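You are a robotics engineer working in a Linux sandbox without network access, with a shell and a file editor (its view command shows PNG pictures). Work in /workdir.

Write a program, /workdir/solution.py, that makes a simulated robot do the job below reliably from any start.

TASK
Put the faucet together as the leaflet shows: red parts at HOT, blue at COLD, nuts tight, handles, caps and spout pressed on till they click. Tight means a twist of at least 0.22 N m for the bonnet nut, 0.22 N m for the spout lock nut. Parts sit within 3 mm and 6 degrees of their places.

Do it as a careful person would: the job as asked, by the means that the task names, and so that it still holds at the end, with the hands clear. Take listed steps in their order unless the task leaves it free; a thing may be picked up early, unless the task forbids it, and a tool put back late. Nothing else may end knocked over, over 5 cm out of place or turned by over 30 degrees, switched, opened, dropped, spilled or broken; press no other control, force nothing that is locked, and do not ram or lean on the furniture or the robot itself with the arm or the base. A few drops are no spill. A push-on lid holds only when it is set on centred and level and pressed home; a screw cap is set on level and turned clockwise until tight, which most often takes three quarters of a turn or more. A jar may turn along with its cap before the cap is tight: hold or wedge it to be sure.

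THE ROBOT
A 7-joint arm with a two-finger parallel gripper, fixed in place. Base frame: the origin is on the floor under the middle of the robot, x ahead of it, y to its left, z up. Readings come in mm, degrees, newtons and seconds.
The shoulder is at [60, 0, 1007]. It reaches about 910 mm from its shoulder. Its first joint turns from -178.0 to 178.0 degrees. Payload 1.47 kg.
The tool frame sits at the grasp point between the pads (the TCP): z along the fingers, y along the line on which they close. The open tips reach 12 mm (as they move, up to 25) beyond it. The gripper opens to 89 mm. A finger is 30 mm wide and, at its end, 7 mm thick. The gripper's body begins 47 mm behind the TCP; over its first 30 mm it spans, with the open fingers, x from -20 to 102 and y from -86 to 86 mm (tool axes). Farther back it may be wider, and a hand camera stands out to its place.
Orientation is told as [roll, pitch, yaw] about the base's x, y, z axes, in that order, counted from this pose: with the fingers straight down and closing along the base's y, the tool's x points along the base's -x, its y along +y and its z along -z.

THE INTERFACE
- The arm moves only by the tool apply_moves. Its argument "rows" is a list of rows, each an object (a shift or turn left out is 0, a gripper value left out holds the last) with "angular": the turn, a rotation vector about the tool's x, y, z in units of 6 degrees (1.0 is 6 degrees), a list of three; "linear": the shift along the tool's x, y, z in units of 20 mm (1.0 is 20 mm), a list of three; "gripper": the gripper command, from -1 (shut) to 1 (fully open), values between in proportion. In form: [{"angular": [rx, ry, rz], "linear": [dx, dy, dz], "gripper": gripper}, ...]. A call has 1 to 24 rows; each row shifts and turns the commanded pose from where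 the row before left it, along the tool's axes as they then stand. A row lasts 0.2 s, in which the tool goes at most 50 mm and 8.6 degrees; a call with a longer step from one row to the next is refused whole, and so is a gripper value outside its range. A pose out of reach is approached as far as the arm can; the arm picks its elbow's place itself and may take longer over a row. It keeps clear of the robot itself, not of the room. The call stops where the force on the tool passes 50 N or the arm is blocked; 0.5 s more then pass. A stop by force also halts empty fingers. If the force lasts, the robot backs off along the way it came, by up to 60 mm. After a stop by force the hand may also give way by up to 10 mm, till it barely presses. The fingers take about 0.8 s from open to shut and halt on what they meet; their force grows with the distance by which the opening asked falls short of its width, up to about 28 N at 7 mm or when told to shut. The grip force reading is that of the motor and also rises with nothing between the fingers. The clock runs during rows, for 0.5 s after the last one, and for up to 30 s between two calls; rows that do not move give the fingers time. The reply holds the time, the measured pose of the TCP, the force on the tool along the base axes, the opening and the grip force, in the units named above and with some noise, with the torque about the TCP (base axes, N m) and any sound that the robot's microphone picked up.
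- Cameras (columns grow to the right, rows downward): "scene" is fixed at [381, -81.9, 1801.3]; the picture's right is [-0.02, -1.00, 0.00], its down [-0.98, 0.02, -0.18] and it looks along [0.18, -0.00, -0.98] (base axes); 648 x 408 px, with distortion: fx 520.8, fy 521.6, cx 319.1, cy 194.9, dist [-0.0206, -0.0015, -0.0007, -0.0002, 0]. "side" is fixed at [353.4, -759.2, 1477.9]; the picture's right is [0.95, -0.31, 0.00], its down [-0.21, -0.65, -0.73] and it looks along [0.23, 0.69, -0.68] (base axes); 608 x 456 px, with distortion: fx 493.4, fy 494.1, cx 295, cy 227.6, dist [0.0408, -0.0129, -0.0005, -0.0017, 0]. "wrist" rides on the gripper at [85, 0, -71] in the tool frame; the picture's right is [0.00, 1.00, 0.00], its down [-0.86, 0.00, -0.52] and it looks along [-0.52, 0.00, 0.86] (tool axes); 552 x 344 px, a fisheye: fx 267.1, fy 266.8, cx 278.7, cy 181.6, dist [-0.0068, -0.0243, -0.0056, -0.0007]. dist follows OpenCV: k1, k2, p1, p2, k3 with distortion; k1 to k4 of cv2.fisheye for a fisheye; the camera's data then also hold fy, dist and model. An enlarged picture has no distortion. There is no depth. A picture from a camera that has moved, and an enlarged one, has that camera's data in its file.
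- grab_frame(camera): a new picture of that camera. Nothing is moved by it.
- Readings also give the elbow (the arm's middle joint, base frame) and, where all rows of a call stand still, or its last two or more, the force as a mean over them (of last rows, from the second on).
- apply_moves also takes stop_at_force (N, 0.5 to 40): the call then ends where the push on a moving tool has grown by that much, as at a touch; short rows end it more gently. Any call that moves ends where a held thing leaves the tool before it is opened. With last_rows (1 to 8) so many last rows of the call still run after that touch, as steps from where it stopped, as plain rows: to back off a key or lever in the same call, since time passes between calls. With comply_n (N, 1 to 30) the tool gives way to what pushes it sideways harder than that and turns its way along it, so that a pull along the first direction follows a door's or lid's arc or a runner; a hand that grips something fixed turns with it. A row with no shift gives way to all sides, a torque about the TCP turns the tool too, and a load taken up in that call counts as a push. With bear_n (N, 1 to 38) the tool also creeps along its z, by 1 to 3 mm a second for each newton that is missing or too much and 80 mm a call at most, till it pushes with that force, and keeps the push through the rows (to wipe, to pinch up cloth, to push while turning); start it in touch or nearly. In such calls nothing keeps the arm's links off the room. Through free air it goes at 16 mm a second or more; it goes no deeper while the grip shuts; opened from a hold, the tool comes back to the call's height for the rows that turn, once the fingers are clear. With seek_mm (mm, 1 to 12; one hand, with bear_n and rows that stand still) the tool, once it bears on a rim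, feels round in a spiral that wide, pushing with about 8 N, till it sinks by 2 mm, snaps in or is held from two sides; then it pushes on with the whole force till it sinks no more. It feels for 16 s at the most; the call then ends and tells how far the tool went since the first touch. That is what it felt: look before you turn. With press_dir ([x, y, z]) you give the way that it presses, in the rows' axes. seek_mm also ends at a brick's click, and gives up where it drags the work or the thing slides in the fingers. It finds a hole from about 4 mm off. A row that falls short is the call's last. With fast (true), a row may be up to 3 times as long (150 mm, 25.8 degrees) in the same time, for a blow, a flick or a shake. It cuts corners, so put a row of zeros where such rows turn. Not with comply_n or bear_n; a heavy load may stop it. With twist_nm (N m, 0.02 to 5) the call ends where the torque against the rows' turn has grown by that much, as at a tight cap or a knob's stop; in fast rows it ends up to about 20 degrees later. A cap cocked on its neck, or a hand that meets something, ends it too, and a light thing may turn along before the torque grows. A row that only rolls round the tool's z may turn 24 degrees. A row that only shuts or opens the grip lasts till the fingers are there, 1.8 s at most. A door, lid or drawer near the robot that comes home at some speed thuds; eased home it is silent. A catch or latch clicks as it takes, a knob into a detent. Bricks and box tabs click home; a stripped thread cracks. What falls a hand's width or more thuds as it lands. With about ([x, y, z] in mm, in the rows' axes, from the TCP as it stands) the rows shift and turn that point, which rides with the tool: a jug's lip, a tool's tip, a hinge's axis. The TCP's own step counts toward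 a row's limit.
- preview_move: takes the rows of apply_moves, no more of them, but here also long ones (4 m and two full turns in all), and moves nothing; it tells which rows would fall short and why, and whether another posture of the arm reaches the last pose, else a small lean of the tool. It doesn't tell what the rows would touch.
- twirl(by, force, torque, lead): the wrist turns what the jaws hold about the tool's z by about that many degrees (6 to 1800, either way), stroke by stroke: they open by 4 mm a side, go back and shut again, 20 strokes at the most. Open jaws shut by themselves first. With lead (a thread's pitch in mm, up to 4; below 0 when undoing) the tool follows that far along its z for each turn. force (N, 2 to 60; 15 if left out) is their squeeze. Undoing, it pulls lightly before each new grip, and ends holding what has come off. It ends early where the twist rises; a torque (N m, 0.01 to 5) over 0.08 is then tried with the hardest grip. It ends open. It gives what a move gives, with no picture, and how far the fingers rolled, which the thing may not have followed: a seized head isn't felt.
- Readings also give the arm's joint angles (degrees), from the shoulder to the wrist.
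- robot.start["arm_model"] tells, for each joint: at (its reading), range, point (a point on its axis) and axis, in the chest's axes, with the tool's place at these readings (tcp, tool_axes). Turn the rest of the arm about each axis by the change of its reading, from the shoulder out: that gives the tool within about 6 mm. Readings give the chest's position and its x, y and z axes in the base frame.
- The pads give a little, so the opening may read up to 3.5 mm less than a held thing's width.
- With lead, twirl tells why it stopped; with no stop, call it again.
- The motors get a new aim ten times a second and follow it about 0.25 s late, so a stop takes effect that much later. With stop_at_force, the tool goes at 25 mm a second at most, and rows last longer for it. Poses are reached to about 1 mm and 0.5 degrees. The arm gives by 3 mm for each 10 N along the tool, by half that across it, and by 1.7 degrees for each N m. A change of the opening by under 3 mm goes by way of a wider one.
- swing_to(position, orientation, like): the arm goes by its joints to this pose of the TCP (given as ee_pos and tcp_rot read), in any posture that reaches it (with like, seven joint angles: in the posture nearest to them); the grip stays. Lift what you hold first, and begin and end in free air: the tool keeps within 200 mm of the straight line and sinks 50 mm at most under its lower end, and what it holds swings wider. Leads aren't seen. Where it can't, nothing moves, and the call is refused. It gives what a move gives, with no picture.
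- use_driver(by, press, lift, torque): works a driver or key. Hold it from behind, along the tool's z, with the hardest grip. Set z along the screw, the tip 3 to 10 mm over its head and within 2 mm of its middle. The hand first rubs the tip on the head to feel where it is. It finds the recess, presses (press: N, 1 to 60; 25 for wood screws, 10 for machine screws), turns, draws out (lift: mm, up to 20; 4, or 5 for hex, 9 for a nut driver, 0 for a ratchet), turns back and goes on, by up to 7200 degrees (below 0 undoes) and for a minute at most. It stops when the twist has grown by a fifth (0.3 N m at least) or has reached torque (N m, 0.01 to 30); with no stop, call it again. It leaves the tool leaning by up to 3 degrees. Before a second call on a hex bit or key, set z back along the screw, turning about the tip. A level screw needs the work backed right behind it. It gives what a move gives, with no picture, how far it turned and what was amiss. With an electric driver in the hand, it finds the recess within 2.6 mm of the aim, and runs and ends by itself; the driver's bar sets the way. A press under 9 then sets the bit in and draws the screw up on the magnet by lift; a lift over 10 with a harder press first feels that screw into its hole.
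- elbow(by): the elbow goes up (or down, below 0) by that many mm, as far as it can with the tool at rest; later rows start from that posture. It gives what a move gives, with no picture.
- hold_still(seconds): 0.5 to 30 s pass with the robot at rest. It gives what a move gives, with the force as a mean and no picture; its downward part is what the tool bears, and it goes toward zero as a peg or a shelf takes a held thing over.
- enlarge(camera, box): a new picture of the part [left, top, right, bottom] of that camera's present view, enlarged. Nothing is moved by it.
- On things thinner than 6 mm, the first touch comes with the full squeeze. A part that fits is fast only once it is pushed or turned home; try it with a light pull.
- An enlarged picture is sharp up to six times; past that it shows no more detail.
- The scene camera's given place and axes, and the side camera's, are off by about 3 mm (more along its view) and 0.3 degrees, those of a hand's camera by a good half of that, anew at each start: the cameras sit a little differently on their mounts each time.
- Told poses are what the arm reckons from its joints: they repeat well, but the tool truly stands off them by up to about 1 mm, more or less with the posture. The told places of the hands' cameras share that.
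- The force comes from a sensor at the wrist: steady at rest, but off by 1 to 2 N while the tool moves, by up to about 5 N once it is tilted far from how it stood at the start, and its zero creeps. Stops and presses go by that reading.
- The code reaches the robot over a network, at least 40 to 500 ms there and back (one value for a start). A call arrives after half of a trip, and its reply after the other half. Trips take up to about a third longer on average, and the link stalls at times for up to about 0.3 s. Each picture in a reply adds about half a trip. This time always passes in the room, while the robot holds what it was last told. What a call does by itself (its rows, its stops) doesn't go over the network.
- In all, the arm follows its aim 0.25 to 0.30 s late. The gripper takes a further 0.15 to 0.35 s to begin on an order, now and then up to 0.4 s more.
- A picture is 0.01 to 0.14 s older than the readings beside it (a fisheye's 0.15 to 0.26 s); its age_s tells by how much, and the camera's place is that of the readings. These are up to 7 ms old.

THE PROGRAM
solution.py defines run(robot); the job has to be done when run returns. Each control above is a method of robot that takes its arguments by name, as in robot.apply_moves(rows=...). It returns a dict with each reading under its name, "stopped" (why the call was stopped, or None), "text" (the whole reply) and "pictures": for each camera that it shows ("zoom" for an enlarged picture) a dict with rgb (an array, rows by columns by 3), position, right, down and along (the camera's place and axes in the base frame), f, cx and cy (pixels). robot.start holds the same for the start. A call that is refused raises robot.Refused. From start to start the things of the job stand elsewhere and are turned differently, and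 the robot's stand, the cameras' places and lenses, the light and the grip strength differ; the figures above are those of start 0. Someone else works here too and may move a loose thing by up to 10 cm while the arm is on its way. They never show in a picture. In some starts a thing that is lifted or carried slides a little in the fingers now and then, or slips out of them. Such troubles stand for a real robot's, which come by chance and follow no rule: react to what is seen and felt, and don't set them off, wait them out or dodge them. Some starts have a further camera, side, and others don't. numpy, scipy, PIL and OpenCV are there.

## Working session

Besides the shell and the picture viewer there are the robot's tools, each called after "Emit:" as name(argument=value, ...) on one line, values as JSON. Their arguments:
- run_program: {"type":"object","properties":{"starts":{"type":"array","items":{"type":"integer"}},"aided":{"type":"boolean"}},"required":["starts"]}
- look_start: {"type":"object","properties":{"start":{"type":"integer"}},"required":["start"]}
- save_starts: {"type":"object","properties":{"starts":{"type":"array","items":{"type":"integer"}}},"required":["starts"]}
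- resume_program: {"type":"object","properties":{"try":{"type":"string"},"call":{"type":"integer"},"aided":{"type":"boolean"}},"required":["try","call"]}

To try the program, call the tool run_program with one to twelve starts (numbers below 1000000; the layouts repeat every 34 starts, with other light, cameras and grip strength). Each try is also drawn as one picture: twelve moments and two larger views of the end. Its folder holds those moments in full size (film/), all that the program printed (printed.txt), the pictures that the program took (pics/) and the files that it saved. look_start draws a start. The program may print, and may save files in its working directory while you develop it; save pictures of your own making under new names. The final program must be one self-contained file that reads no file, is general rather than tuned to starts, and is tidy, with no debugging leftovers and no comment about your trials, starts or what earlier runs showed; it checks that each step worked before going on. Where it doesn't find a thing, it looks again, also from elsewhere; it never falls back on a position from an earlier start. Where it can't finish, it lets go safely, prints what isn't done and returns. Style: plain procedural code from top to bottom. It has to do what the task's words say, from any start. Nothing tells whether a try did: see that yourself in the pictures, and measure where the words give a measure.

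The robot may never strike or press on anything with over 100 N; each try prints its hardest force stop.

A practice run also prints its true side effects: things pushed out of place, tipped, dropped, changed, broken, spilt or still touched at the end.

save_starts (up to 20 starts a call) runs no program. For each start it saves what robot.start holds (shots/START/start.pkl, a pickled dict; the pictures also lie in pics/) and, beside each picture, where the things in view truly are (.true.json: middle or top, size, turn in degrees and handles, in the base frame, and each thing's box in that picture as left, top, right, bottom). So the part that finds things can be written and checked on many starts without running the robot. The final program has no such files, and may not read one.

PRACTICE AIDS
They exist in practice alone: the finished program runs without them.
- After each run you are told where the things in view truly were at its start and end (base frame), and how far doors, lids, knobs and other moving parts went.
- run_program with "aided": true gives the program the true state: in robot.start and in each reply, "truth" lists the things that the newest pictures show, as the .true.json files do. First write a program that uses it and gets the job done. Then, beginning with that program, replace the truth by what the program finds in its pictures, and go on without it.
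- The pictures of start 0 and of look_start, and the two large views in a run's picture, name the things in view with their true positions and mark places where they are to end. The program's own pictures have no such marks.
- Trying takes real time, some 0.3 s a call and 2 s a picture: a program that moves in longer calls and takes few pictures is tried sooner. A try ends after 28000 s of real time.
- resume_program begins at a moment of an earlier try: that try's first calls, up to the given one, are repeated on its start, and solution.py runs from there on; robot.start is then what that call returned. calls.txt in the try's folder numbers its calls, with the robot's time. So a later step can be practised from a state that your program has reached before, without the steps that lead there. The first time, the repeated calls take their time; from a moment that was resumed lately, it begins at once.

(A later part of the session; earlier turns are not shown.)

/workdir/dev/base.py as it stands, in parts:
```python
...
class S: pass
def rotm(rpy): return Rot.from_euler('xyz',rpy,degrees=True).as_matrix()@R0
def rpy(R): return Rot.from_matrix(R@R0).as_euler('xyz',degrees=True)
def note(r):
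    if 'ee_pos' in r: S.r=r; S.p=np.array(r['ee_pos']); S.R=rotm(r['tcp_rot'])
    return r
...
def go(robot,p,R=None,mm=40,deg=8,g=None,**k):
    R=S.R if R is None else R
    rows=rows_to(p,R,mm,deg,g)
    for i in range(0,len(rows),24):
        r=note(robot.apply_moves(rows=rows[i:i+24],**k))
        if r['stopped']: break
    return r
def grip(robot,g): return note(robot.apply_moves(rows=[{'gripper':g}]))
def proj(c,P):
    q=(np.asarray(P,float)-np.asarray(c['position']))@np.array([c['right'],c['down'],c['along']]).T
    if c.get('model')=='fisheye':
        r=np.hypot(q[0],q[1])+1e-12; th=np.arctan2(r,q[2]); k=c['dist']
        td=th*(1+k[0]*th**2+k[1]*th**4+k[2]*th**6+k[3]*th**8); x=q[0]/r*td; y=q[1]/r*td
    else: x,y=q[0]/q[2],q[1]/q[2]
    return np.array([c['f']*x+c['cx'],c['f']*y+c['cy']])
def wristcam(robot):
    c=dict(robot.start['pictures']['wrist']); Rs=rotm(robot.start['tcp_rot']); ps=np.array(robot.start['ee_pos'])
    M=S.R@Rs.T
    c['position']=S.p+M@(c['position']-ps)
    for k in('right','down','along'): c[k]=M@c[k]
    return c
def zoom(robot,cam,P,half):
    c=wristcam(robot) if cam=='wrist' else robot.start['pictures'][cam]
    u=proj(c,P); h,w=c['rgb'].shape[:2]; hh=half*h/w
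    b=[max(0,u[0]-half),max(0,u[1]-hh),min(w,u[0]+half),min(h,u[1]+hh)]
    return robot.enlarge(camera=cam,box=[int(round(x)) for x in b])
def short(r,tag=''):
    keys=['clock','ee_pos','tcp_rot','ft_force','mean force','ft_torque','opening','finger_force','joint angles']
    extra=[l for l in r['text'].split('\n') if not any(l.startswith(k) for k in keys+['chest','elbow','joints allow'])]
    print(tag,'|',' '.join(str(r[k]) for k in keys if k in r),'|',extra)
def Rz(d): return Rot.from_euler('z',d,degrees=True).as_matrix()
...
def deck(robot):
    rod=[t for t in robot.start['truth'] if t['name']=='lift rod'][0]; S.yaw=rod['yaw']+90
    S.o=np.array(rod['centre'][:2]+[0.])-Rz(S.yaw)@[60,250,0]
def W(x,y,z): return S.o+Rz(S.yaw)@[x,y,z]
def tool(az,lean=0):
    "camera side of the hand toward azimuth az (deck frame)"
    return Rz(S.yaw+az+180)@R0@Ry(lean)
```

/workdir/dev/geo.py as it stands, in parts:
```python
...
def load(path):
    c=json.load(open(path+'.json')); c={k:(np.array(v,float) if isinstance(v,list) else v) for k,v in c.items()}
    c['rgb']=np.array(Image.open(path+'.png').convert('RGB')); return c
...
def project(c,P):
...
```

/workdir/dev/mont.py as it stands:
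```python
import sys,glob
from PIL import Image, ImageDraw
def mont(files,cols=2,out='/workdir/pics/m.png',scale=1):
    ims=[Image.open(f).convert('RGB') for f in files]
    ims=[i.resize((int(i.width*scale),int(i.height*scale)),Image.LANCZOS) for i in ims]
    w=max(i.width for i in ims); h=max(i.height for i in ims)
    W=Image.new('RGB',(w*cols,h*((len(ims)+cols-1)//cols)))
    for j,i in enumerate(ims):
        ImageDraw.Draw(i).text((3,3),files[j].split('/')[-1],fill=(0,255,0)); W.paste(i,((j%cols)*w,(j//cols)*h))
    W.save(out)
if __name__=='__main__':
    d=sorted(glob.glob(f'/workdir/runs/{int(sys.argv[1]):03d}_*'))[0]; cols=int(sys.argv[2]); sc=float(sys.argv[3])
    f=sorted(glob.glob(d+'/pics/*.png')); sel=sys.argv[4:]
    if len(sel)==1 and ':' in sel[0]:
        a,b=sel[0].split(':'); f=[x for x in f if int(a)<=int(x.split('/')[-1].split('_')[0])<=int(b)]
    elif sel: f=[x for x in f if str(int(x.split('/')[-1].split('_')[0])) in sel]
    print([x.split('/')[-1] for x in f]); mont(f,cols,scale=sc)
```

View /workdir/pics/m1.png

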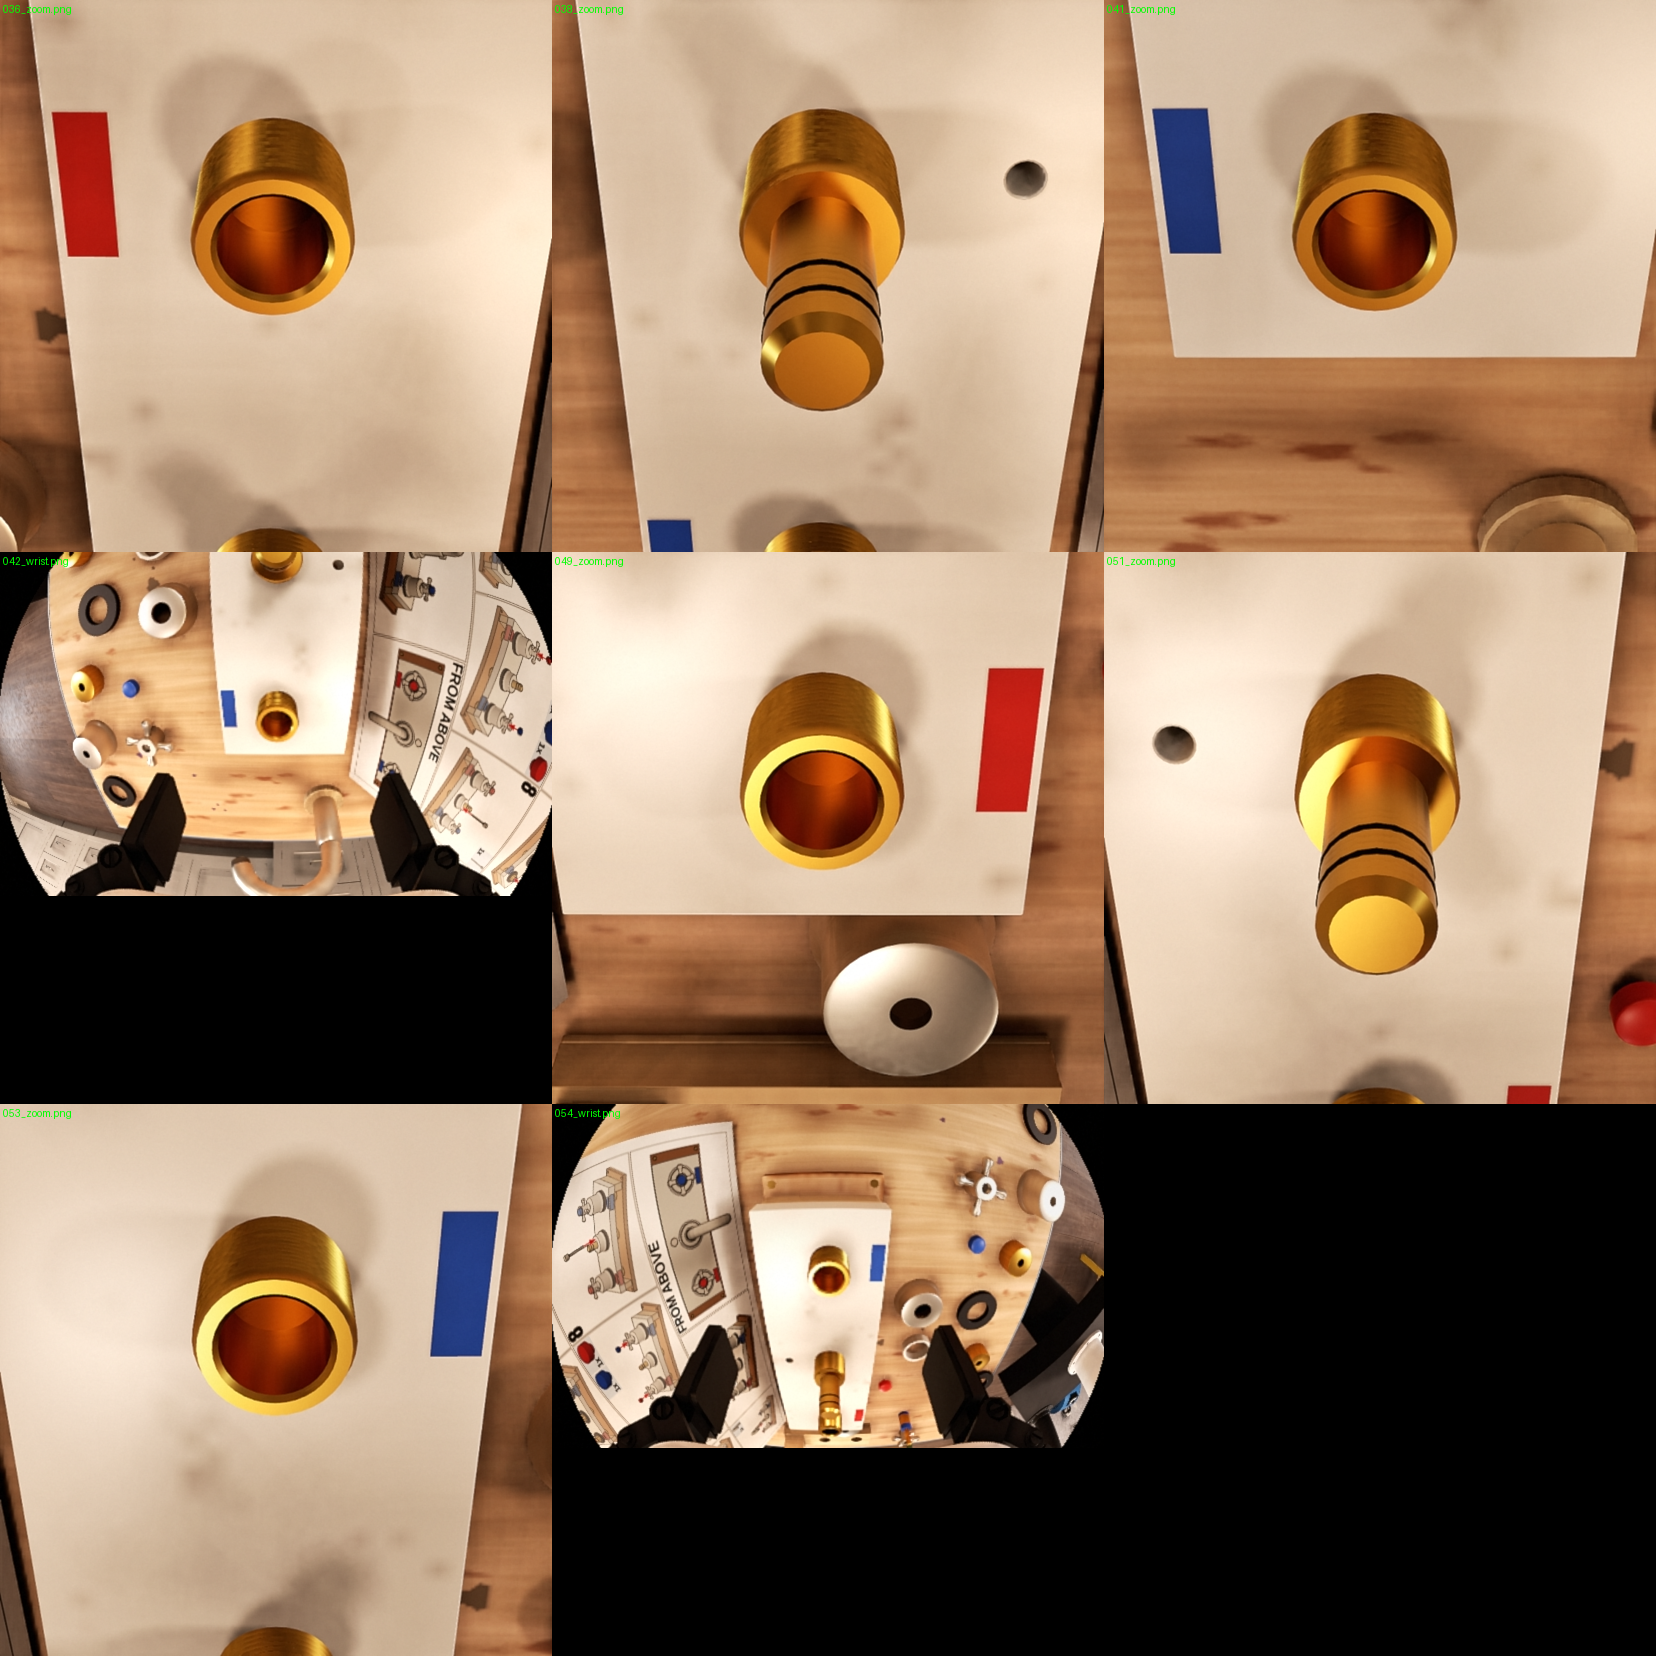

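View /workdir/pics/m.png

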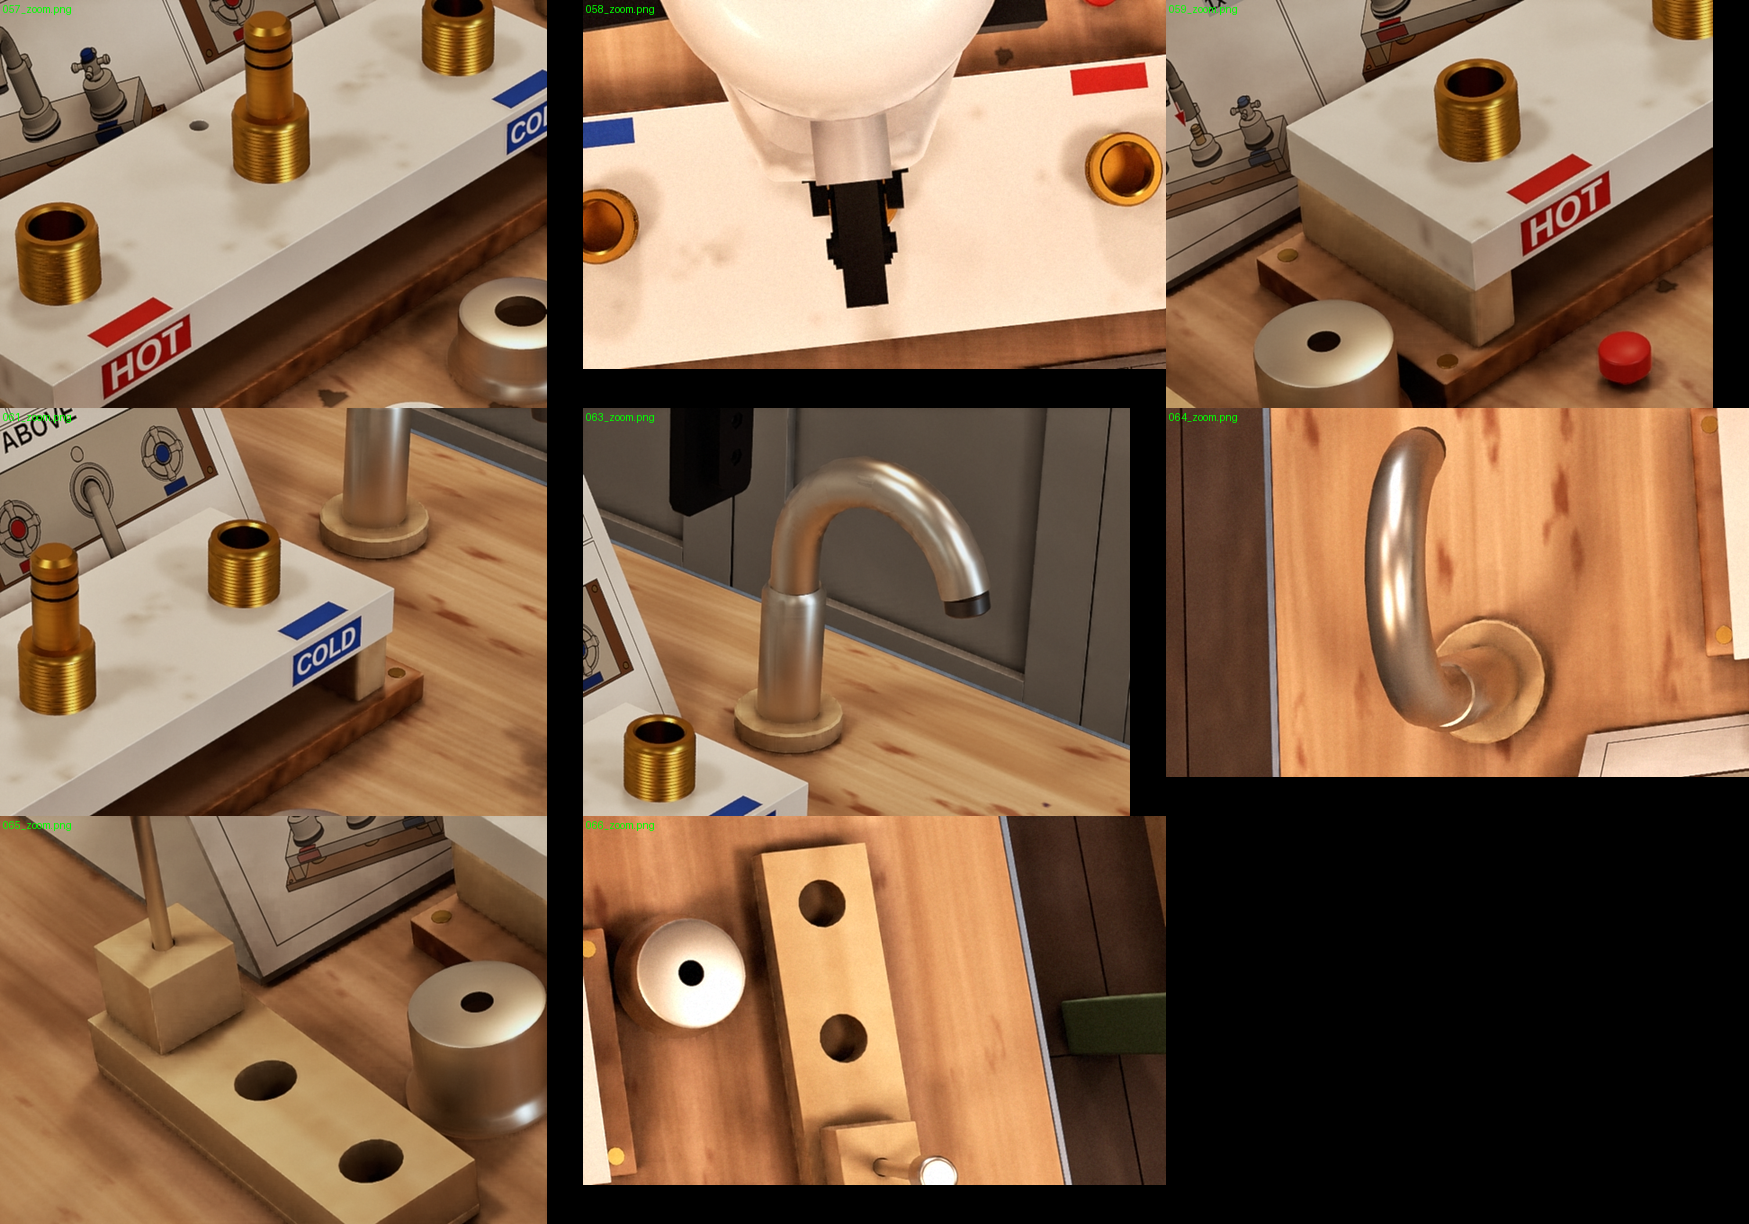

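```bash
cd /workdir; cat > solution.py <<'E'
exec(open('/workdir/dev/base.py').read())
def run(robot):
    note(robot.start); deck(robot)
    p=W(-150,0,1000); az=np.degrees(np.arctan2(p[1],p[0]-60))
    note(robot.swing_to(position=list(p),orientation=list(rpy(tool(90))),like=[az,0,0,100,0,80,-90]))
    T=robot.start['truth']
    done=set()
    for t in T:
        n=t['name']
        if n in done or n in('blue index cap','red cartridge'): continue
        done.add(n); c=np.array(t['centre']); d=Rz(-S.yaw)@(c-S.o)
        a=90 if d[1]<0 else -90
        a=90
        go(robot,[S.p[0],S.p[1],930]); go(robot,[c[0],c[1],930],tool(a))
        top=t['foot_top_z'][1]
        if n=='tall trim bell' or n=='lift rod':
            zoom(robot,'wrist',c,45 if n!='lift rod' else 90)
        else:
            go(robot,[c[0],c[1],max(top+35,850 if d[0]>-130 else 0)]); zoom(robot,'wrist',c,45)
        print(n,d)
    go(robot,[S.p[0],S.p[1],930])
    go(robot,W(-190,60,930),tool(150)); go(robot,W(-190,60,830),tool(150,0)); 
    robot.grab_frame(camera='wrist')
    for t in T:
        if t['name'] in('tall trim bell','low spout collar','spout lock nut','red index cap','red cartridge'):
            u=proj(wristcam(robot),t['centre'])
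            if 40<u[0]<510 and 30<u[1]<320: zoom(robot,'wrist',t['centre'],35); print(t['name'])
    go(robot,W(-190,60,980)); go(robot,W(0,-100,980),tool(90)); go(robot,W(0,-130,900),tool(90))
    zoom(robot,'wrist',W(0,-250,800),110)
    go(robot,W(0,-230,960),tool(90)); zoom(robot,'wrist',W(0,-250,830),90)
    go(robot,W(-190,0,1000),tool(150)); robot.grab_frame(camera='wrist'); robot.grab_frame(camera='side')
    c=robot.start['pictures']['side']; print(c['position'],c['along'])
    P=W(-170,60,1020); v=P-c['position']; v/=np.linalg.norm(v)
    z=np.array([0,0,-1.]); z-=v*(z@v); z/=np.linalg.norm(z)
    for x in (v,np.cross(z,v)):
        R=np.c_[x,np.cross(z,x),z]
        try: short(note(robot.swing_to(position=list(P),orientation=list(rpy(R)))))
        except robot.Refused as e: print(e); continue
        for g in ((1,0.3,-0.3,-1) if x is v else (1,)):
            grip(robot,g); zoom(robot,'side',P-R[:,2]*(50 if x is v else 100),130 if x is v else 200); print(S.r['opening'])
E
```

```text
(no output)
```

Emit:
run_program(starts=[13], aided=true)

```text
start 13: the program ran to its end; ended at 71 s after 66 calls; force stops 0; side effects: none; picture: runs/005_start13/film.png
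truly, at the start (base frame, mm): base ring middle [294.0, 242.0, 744.0], turned -59.0 degrees; base ring middle [441.0, 181.0, 744.0], turned 21.0 degrees; base ring middle [576.0, -16.0, 744.0], turned 178.0 degrees; red cartridge middle [396.0, 280.0, 771.0], turned 57.0 degrees; tall trim bell middle [405.0, 433.0, 757.0], turned -54.0 degrees; blue cartridge middle [326.0, 372.0, 771.0], turned 111.0 degrees; tall trim bell middle [517.0, 46.0, 757.0], turned 54.0 degrees; low spout collar middle [509.0, 227.0, 751.0], turned -42.0 degrees; lift rod middle [421.0, 534.0, 805.0], turned -45.0 degrees; bonnet nut middle [372.0, 217.0, 751.0], turned 30.0 degrees; cross handle middle [264.0, 410.0, 753.0], turned -58.0 degrees; red index cap middle [426.0, 338.0, 747.0], turned -148.0 degrees; bonnet nut middle [475.0, 110.0, 751.0], turned -44.0 degrees; cross handle middle [573.0, 107.0, 753.0], turned -53.0 degrees; blue index cap middle [523.0, 141.0, 747.0], turned -111.0 degrees; spout lock nut middle [454.0, 267.0, 746.0], turned -45.0 degrees
truly, at the end (base frame, mm): base ring middle [294.0, 242.0, 744.0], turned -59.0 degrees; base ring middle [441.0, 181.0, 744.0], turned 21.0 degrees; base ring middle [576.0, -16.0, 744.0], turned 178.0 degrees; red cartridge middle [396.0, 280.0, 771.0], turned 57.0 degrees; tall trim bell middle [405.0, 433.0, 757.0], turned -54.0 degrees; blue cartridge middle [326.0, 372.0, 771.0], turned 111.0 degrees; tall trim bell middle [517.0, 46.0, 757.0], turned 54.0 degrees; low spout collar middle [509.0, 227.0, 751.0], turned -42.0 degrees; lift rod middle [421.0, 534.0, 805.0], turned -45.0 degrees; bonnet nut middle [372.0, 217.0, 751.0], turned 30.0 degrees; cross handle middle [264.0, 410.0, 753.0], turned -58.0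 degrees; red index cap middle [426.0, 338.0, 747.0], turned -148.0 degrees; bonnet nut middle [475.0, 110.0, 751.0], turned -44.0 degrees; cross handle middle [573.0, 107.0, 753.0], turned -53.0 degrees; blue index cap middle [523.0, 141.0, 747.0], turned -111.0 degrees; spout lock nut middle [454.0, 267.0, 746.0], turned -45.0 degrees
base ring [-236.27774132  133.3273811   744.        ]
tall trim bell [-22.7314934 189.8959236 757.       ]
blue cartridge [-121.72644276  202.62384566  771.        ]
low spout collar [-94.85638508 -29.30717857 751.        ]
lift rod [ 60. 250. 805.]
bonnet nut [-198.80108191   60.49538264  751.        ]
cross handle [-138.69700551  273.33452378  753.        ]
red index cap [-75.05739521 107.87153698 747.        ]
spout lock nut [-105.4629868    37.86796564  746.        ]
red cartridge
tall trim bell
tall trim bell
low spout collar
red index cap
spout lock nut
[-309.1  301.6 1355.5] [ 0.8615 -0.033  -0.5067]
 | 61.9 [392.6, 236.7, 1019.5] [0.0, -25.5, 174.9] [0.0, -0.4, 0.0] [0.08, -0.01, -0.07] 88.8 0.1 [31.3, 4.1, -4.2, 102.8, 13.6, 95.0, 30.7] | []
88.8
58.0
30.8
0.0
 | 69.5 [393.2, 236.6, 1020.3] [25.5, 0.1, 84.8] [0.0, -0.3, 0.3] [0.06, -0.04, -0.06] 0.0 18.1 [32.6, 4.1, -5.6, 102.6, 13.6, 95.2, 120.8] | []
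88.8
```

```bash
cd /workdir; ls runs/005*/pics/*.png | xargs -n1 basename | tr '\n' ' '
```

```text
000_scene.png 000_side.png 000_wrist.png 006_zoom.png 009_zoom.png 014_zoom.png 019_zoom.png 022_zoom.png 027_zoom.png 032_zoom.png 037_zoom.png 042_zoom.png 047_wrist.png 048_zoom.png 049_zoom.png 050_zoom.png 051_zoom.png 052_zoom.png 053_zoom.png 058_zoom.png 060_zoom.png 063_wrist.png 064_side.png 068_zoom.png 070_zoom.png 072_zoom.png 074_zoom.png 078_zoom.png 
```

```bash
cd /workdir; python3 dev/mont.py 5 4 0.75 6:60; cp pics/m.png pics/m1.png
python3 - <<'E'
import sys; sys.path.insert(0,'dev')
from geo import *
from base import rotm
out=[]
for n,rp in ((68,[0,-25.5,174.9]),(70,[0,-25.5,174.9]),(72,[0,-25.5,174.9]),(74,[0,-25.5,174.9]),(78,[25.5,0.1,84.8])):
    c=load(f'runs/005_start13/pics/{n:03d}_zoom'); R=rotm(rp); p=np.array([392.6,236.7,1019.5])
    res=0.5
    Z,Y=np.meshgrid(np.arange(-200,40,res),np.arange(-120,120,res),indexing='ij')
    ax=R[:,1] if n<78 else R[:,0]
    uv=project(c,p+Z[...,None]*R[:,2]+Y[...,None]*ax).astype(np.float32)
    im=cv2.remap(c['rgb'],uv[...,0],uv[...,1],cv2.INTER_CUBIC); im=(255*(im/255.)**0.55).astype(np.uint8)
    for y in range(-120,120,20): cv2.line(im,(int((y+120)/res),0),(int((y+120)/res),999),(0,255,0) if y else (255,0,0),1); cv2.putText(im,str(y),(int((y+120)/res),10),0,.35,(255,255,0))
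    for z in range(-200,40,20): cv2.line(im,(0,int((z+200)/res)),(999,int((z+200)/res)),(0,255,0) if z else (255,0,0),1); cv2.putText(im,str(z),(0,int((z+200)/res)),0,.35,(255,255,0))
    out.append(im)
out.append(out[0]*0)
Image.fromarray(np.vstack([np.hstack(out[:3]),np.hstack(out[3:])])).save('pics/m.png')
E
```

```text
['006_zoom.png', '009_zoom.png', '014_zoom.png', '019_zoom.png', '022_zoom.png', '027_zoom.png', '032_zoom.png', '037_zoom.png', '042_zoom.png', '047_wrist.png', '048_zoom.png', '049_zoom.png', '050_zoom.png', '051_zoom.png', '052_zoom.png', '053_zoom.png', '058_zoom.png', '060_zoom.png']
```

View /workdir/pics/m1.png

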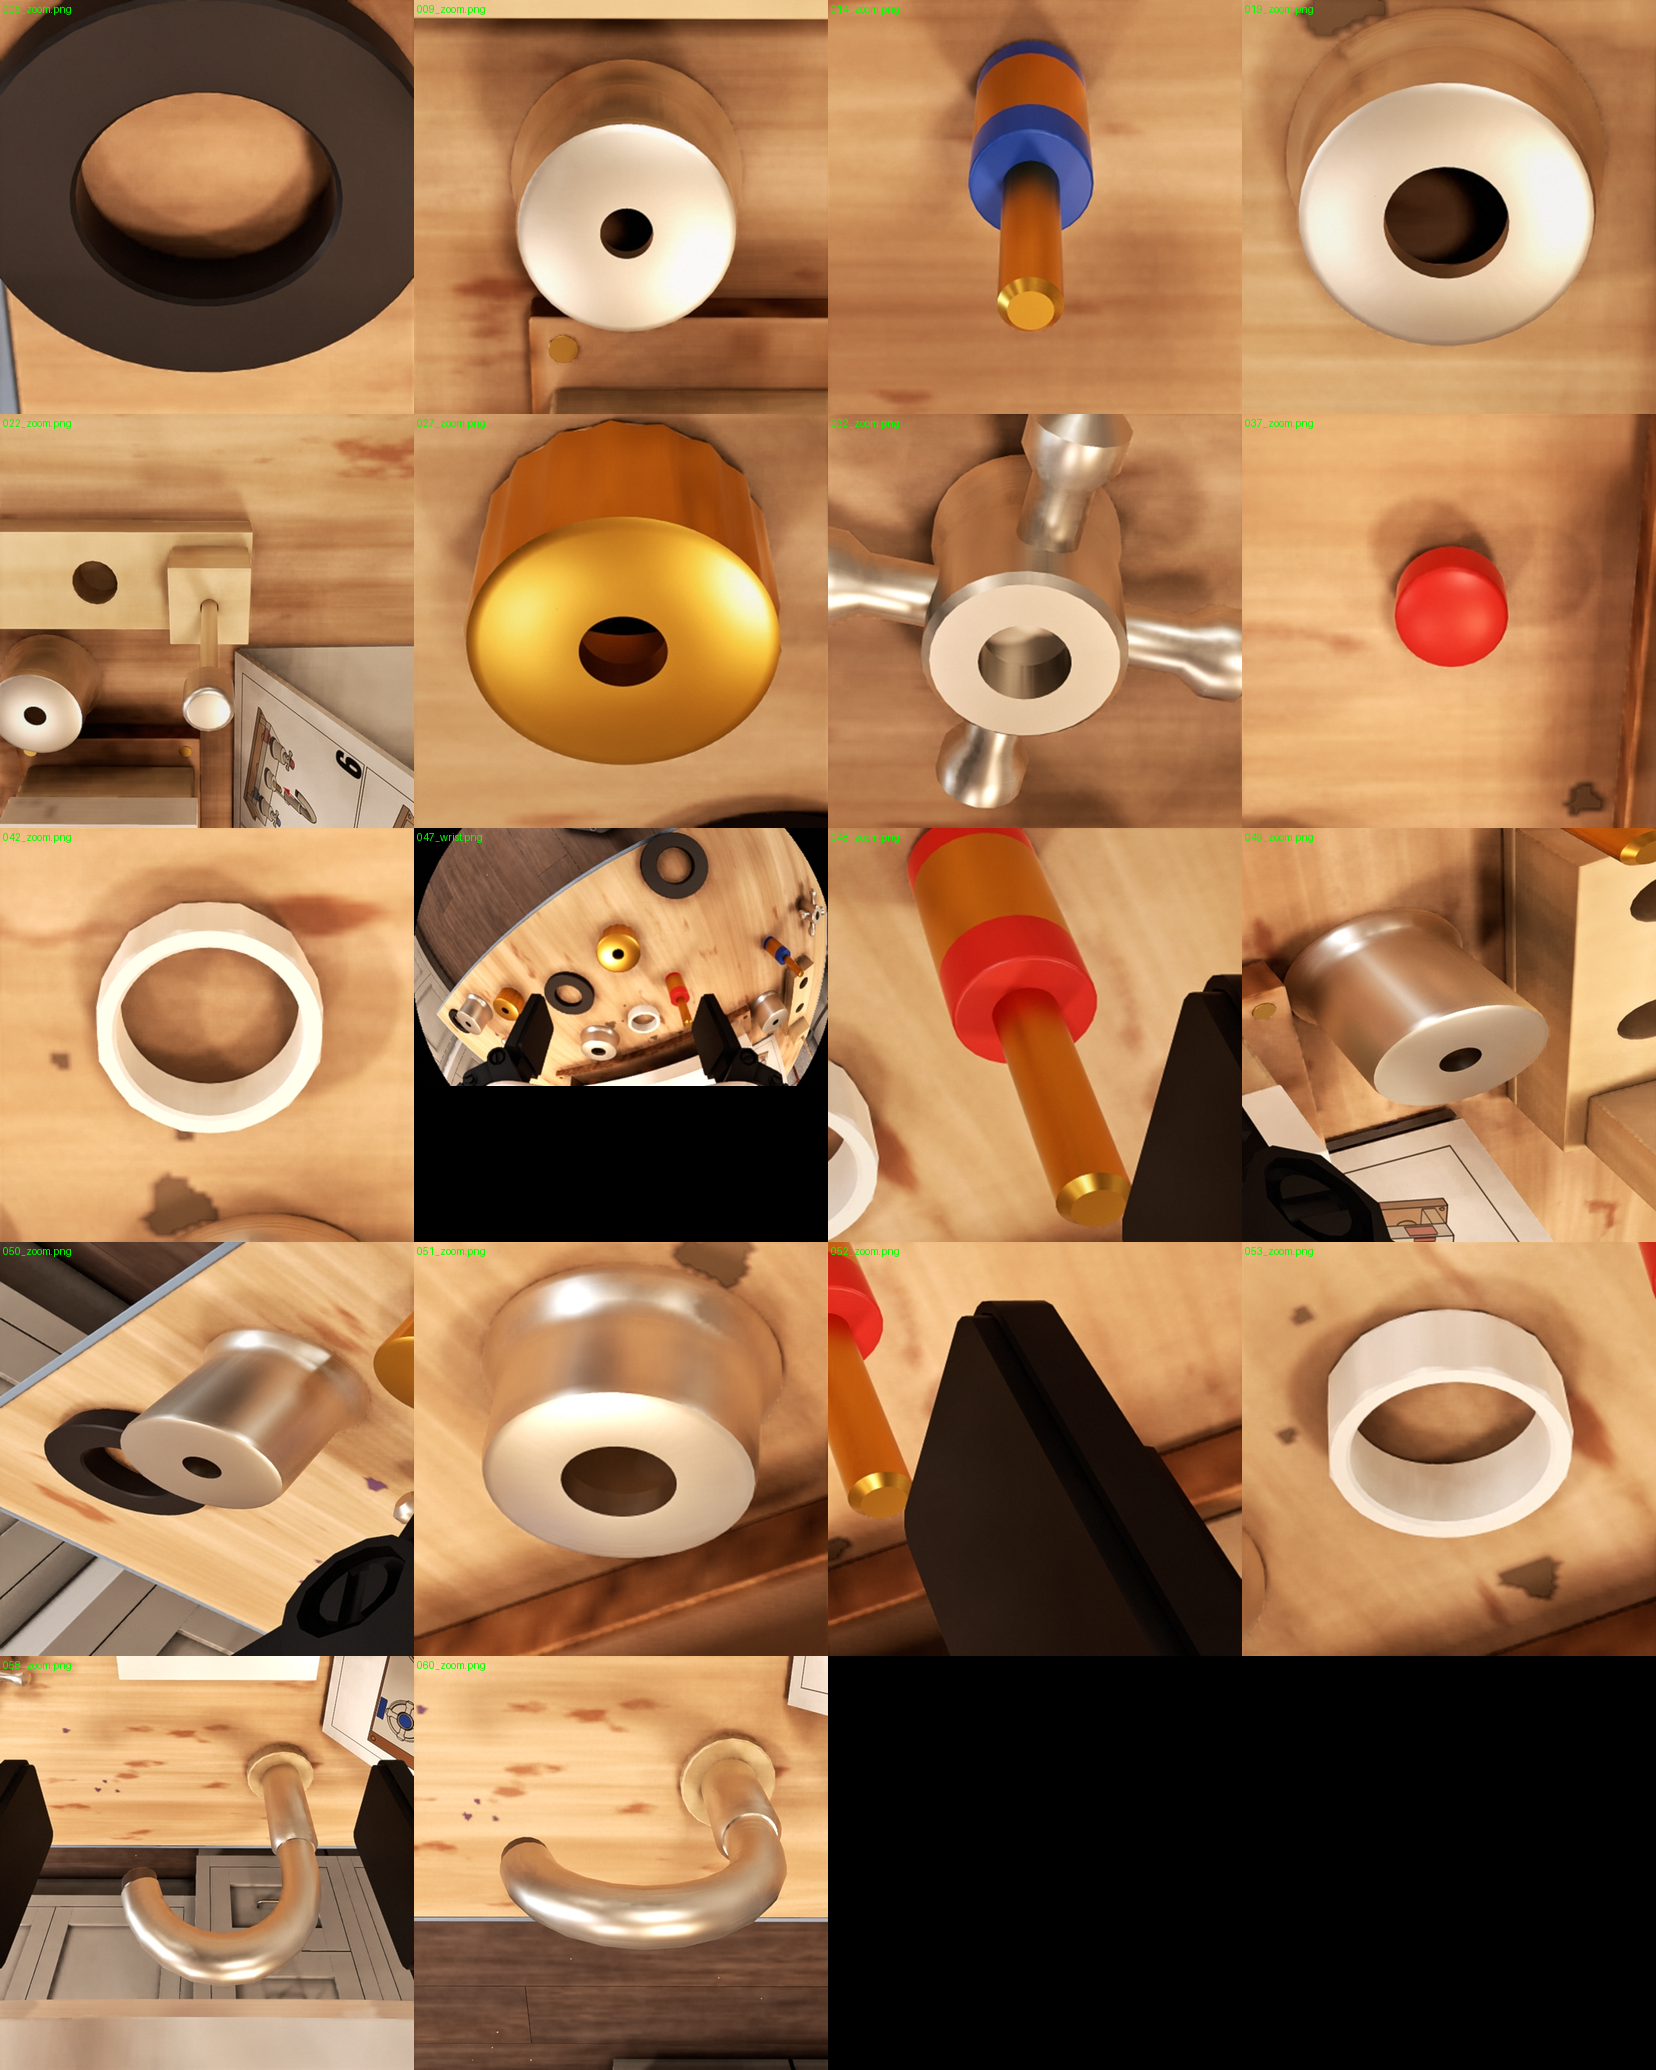

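View /workdir/pics/m.png

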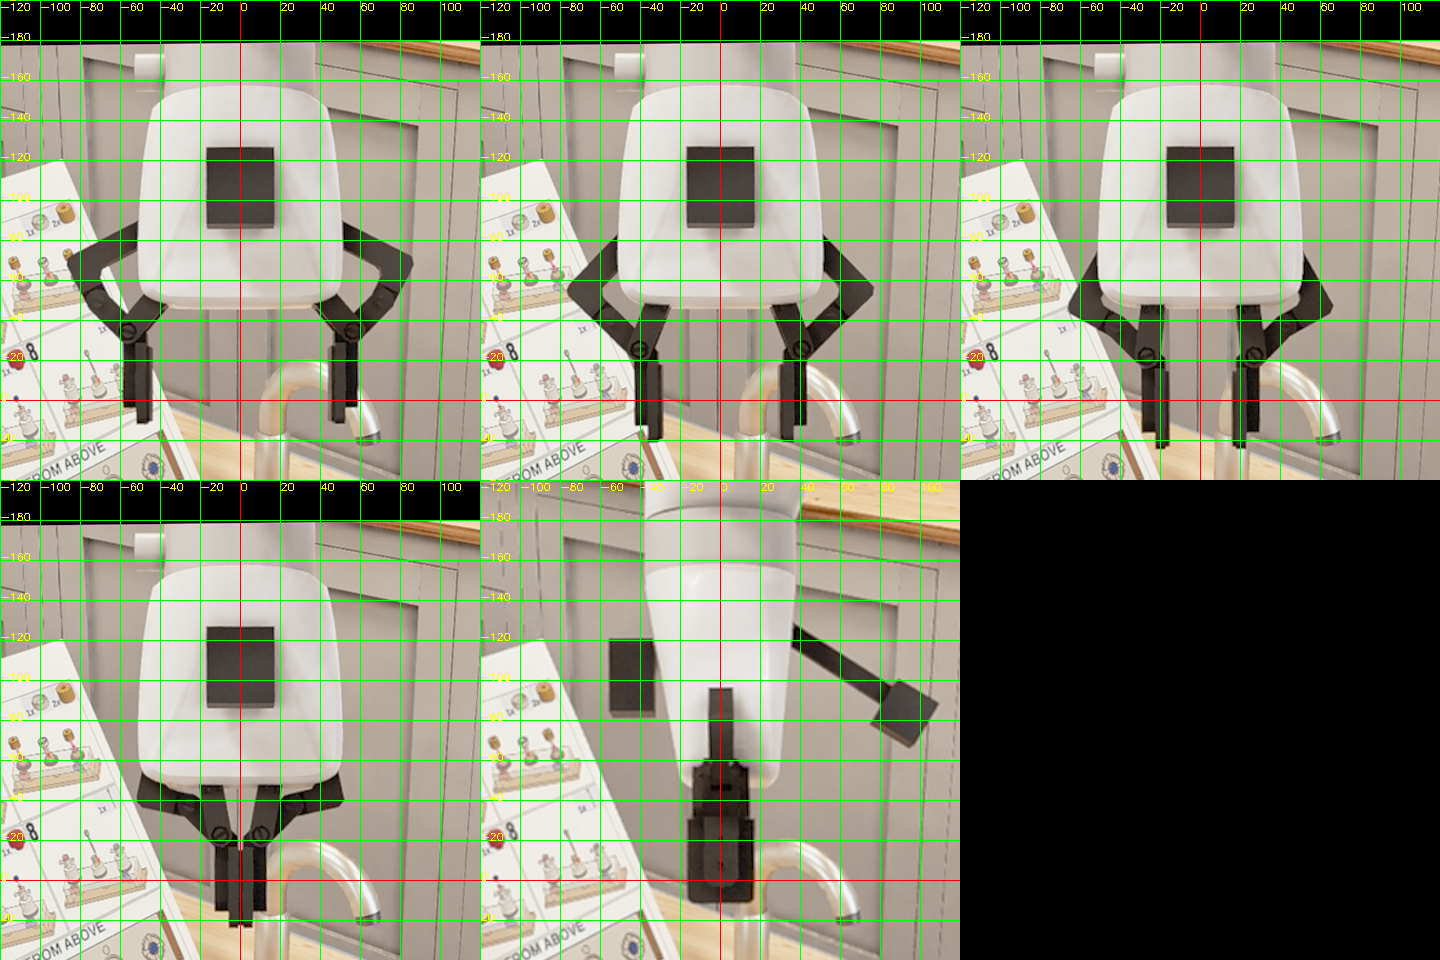

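```bash
cd /workdir; cat > dev/meas.py <<'E'
import sys; sys.path.insert(0,'/workdir/dev')
from geo import *
from scipy.optimize import least_squares
from scipy.spatial.transform import Rotation as Rot
def Rz(d): return Rot.from_euler('z',d,degrees=True).as_matrix()
def circ(c,r,a0=0,a1=360,n=48):
    a=np.radians(np.linspace(a0,a1,n,endpoint=False)); 
    return np.asarray(c,float)+r*np.c_[np.cos(a),np.sin(a),0*a], np.c_[-np.sin(a),np.cos(a),0*a]
def seg(p,q,n=12):
    p=np.array(p,float);q=np.array(q,float);t=np.linspace(.1,.9,n)[:,None]
    return p+t*(q-p),np.tile((q-p)/np.linalg.norm(q-p),(n,1))
def edges(c,P,T,reach):
    uv=project(c,P); t=project(c,P+0.1*T)-uv; t/=np.linalg.norm(t,axis=1)[:,None]; n=np.c_[t[:,1],-t[:,0]]
    s=np.arange(-reach,reach+.01,.5); q=(uv[:,None]+s[None,:,None]*n[:,None]).astype(np.float32)
    im=cv2.GaussianBlur(c['rgb'].astype(np.float32),(0,0),0.8)
    pr=cv2.remap(im,q[...,0],q[...,1],cv2.INTER_LINEAR); g=np.linalg.norm(pr[:,2:]-pr[:,:-2],axis=2)
    k=np.clip(g.argmax(1),1,g.shape[1]-2); i=np.arange(len(k)); a,b,d=g[i,k-1],g[i,k],g[i,k+1]
    off=s[k+1]+0.25*np.clip((a-d)/np.minimum(a-2*b+d,-1e-6),-2,2)
    h,w=im.shape[:2]; ok=(q[...,0].min(1)>1)&(q[...,0].max(1)<w-2)&(q[...,1].min(1)>1)&(q[...,1].max(1)<h-2)&(b>4)
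    return uv+off[:,None]*n,n,ok
def fit(model,x0,reaches,prior=None):
    x=np.array(x0,float)
    for reach in reaches:
        M=[edges(c,P,T,reach) for c,P,T in model(x)]
        def res(x):
            r=[(((project(c,P)-e)*n).sum(1))[ok] for (c,P,T),(e,n,ok) in zip(model(x),M)]
            if prior is not None: r.append((x-x0)*prior)
            return np.concatenate(r)
        o=least_squares(res,x,loss='cauchy',f_scale=max(0.5,reach/8)); x=o.x
    return x,np.median(np.abs(o.fun))
def draw(items):
    ims={}
    for c,P,T in items:
        im=ims.setdefault(id(c['rgb']),c['rgb'].copy())
        for u in project(c,P):
            if np.abs(u).max()<5000: cv2.circle(im,(int(round(u[0]*8)),int(round(u[1]*8))),8,(0,255,0),-1,cv2.LINE_AA,3)
    return list(ims.values())
def sheet(ims,cols,out='/workdir/pics/m.png',scale=1):
    h=max(i.shape[0] for i in ims); w=max(i.shape[1] for i in ims); W=np.zeros((h*((len(ims)+cols-1)//cols),w*cols,3),np.uint8)
    for j,i in enumerate(ims): W[j//cols*h:j//cols*h+i.shape[0],j%cols*w:j%cols*w+i.shape[1]]=i
    Image.fromarray(cv2.resize(W,None,fx=scale,fy=scale,interpolation=cv2.INTER_AREA)).save(out)
def fix(c,Rt,e):
    c=dict(c); c['position']=c['position']+Rt@e[:3]; M=Rot.from_rotvec(Rt@np.radians(e[3:6])).as_matrix()
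    for k in('right','down','along'): c[k]=M@c[k]
    return c
E
python3 - <<'E'
import sys; sys.path.insert(0,'dev')
from meas import *
from base import rotm
V=[(load(f'runs/004_start13/pics/{n:03d}_zoom'),rotm([0,0,-45 if n<45 else 135])) for n in (36,38,41,49,51,53)]
print({k:v for k,v in V[0][0].items() if k!='rgb'})
names='ex ey ez rx ry rz ox oy oz yaw lx0 lx1 ly lw front back end hx hr vy vz vr pz pr'.split()
x0=[0]*6+[555.4,314.8,800,45,-41,-30,101.6,15,-43,53,141,38,4,101.6,24,10.5,59,6.5]
def model(x,full=True):
    d=dict(zip(names,x)); R=Rz(d['yaw']); o=x[6:9]; L=[]
    for s in(1,-1):
        y0,y1=s*d['ly']-d['lw'],s*d['ly']+d['lw']; a,b=d['lx0'],d['lx1']
        L+=[seg([a,y0,0],[a,y1,0]),seg([b,y0,0],[b,y1,0]),seg([a,y0,0],[b,y0,0]),seg([a,y1,0],[b,y1,0])]
        L+=[seg([-40,s*d['end'],0],[50,s*d['end'],0])]
        if full: L+=[circ([0,s*d['vy'],d['vz']],d['vr'])]
    L+=[seg([d['front'],-70,0],[d['front'],70,0],40),seg([d['back'],-140,0],[d['back'],140,0],40),circ([d['hx'],0,0],d['hr'])]
    if full: L+=[circ([0,0,d['pz']],d['pr'])]
    P=np.vstack([l[0] for l in L])@R.T+o; T=np.vstack([l[1] for l in L])@R.T
    return [(fix(c,Rt,x[:6]),P,T) for c,Rt in V]
pr=np.r_[[.3]*3,[3]*3,[0.001]*18]
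x,r=fit(lambda x:model(x,False),x0,[25,15,8,4,3],pr); print(r,dict(zip(names,x.round(2).tolist())))
x,r=fit(model,x,[12,8,4,3],pr*.3); print(r,dict(zip(names,x.round(2).tolist())))
np.save('dev/cal13.npy',x)
sheet(draw(model(x))[:3],3,scale=.8)
E
```

```text
{'position': array([421.8, 445.1, 970.6]), 'right': array([ 0.7027,  0.7115, -0.0027]), 'down': array([ 0.6105, -0.6009,  0.516 ]), 'along': array([ 0.3655, -0.3642, -0.8566]), 'f': 1016.9, 'cx': 270.3, 'cy': 286.3, 'age_s': 0.199}
0.2911613069861923 {'ex': 19.39, 'ey': -2.31, 'ez': -0.0, 'rx': -0.59, 'ry': 0.0, 'rz': -0.07, 'ox': 553.44, 'oy': 314.52, 'oz': 753.48, 'yaw': 45.04, 'lx0': -50.03, 'lx1': -37.55, 'ly': 101.19, 'lw': 18.76, 'front': -52.26, 'back': 67.85, 'end': 138.08, 'hx': 47.86, 'hr': 4.77, 'vy': 101.6, 'vz': 24.0, 'vr': 10.5, 'pz': 59.0, 'pr': 6.5}
0.32043948694487956 {'ex': 22.39, 'ey': -0.49, 'ez': 0.0, 'rx': -0.15, 'ry': -0.09, 'rz': -0.04, 'ox': 553.56, 'oy': 314.52, 'oz': 748.19, 'yaw': 45.04, 'lx0': -51.37, 'lx1': -38.58, 'ly': 101.21, 'lw': 19.26, 'front': -53.67, 'back': 69.46, 'end': 135.98, 'hx': 48.93, 'hr': 4.78, 'vy': 101.23, 'vz': 28.5, 'vr': 12.52, 'pz': 60.67, 'pr': 8.12}
```

View /workdir/pics/m.png

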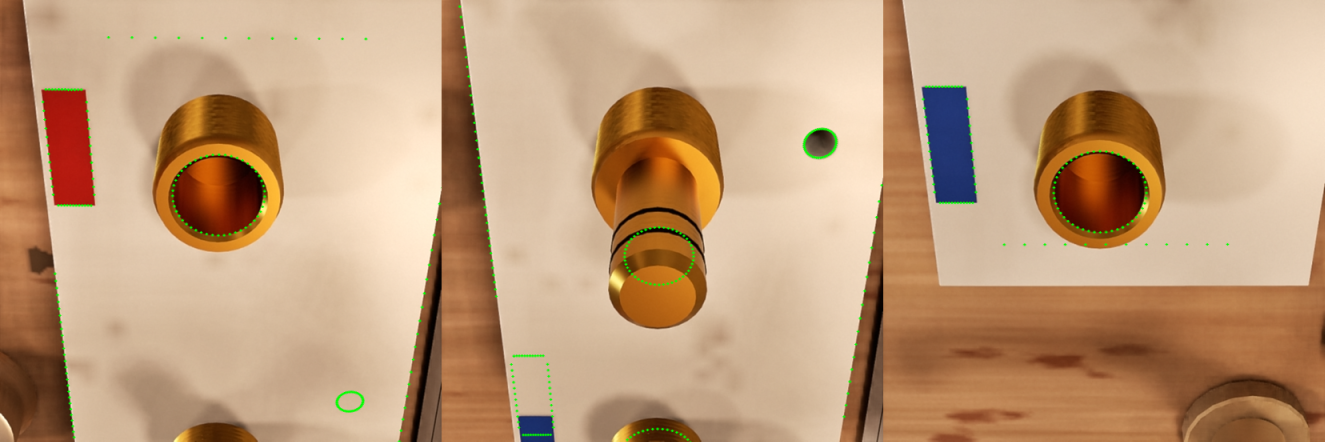

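```bash
cd /workdir; cat > dev/m1.py <<'E'
import sys; sys.path.insert(0,'/workdir/dev')
from meas import *
from base import rotm
V=[(load(f'runs/004_start13/pics/{n:03d}_zoom'),rotm([0,0,-45 if n<45 else 135])) for n in (36,38,41,49,51,53)]
names='ex ey ez rx ry rz ox oy oz yaw lx0 lx1 ly lw front back end hx hr vy vz vr pz pr'.split()
x0=[0]*6+[555.4,314.8,800,45,-41,-30,101.6,15,-43,53,141,38,4,101.6,24,10.5,58,6.5]
def model(x,full=True):
    d=dict(zip(names,x)); R=Rz(d['yaw']); o=x[6:9]; L=[]
    for s in(1,-1):
        y0,y1=s*d['ly']-d['lw'],s*d['ly']+d['lw']; a,b=d['lx0'],d['lx1']
        L+=[seg([a,y0,0],[a,y1,0]),seg([b,y0,0],[b,y1,0]),seg([a,y0,0],[b,y0,0]),seg([a,y1,0],[b,y1,0])]
        L+=[seg([-40,s*d['end'],0],[50,s*d['end'],0])]
        if full: L+=[circ([0,s*d['vy'],d['vz']],d['vr'])]
    L+=[seg([d['front'],-70,0],[d['front'],70,0],40),seg([d['back'],-140,0],[d['back'],140,0],40),circ([d['hx'],0,0],d['hr'])]
    if full: L+=[circ([0,0,d['pz']],d['pr'])]
    P=np.vstack([l[0] for l in L])@R.T+o; T=np.vstack([l[1] for l in L])@R.T
    return [(fix(c,Rt,x[:6]),P,T) for c,Rt in V]
pr=np.r_[[.3]*3,[3]*3,[0.001]*18]; pr[8]=1000; pr[2]=3
x,r=fit(lambda x:model(x,False),x0,[25,15,8,4,3],pr); print(r,dict(zip(names,x.round(2).tolist())))
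x,r=fit(model,x,[12,8,4,3],pr); print(r,dict(zip(names,x.round(2).tolist())))
np.save('dev/cal13.npy',x)
sheet(draw(model(x))[:3],3,scale=.8)
E
python3 dev/m1.py
```

```text
0.36710756052456023 {'ex': -1.36, 'ey': -0.79, 'ez': -4.39, 'rx': -0.26, 'ry': 0.26, 'rz': -0.08, 'ox': 553.77, 'oy': 315.33, 'oz': 800.0, 'yaw': 45.02, 'lx0': -41.12, 'lx1': -31.09, 'ly': 101.25, 'lw': 15.08, 'front': -42.88, 'back': 53.48, 'end': 141.0, 'hx': 37.23, 'hr': 3.69, 'vy': 101.6, 'vz': 24.0, 'vr': 10.5, 'pz': 58.0, 'pr': 6.5}
0.3331887862161746 {'ex': -1.28, 'ey': -0.8, 'ez': -4.39, 'rx': -0.28, 'ry': 0.25, 'rz': -0.05, 'ox': 553.34, 'oy': 314.89, 'oz': 800.0, 'yaw': 44.99, 'lx0': -40.52, 'lx1': -30.47, 'ly': 101.17, 'lw': 15.06, 'front': -42.28, 'back': 54.08, 'end': 141.4, 'hx': 37.87, 'hr': 3.71, 'vy': 102.02, 'vz': 22.7, 'vr': 10.59, 'pz': 60.2, 'pr': 6.79}
```

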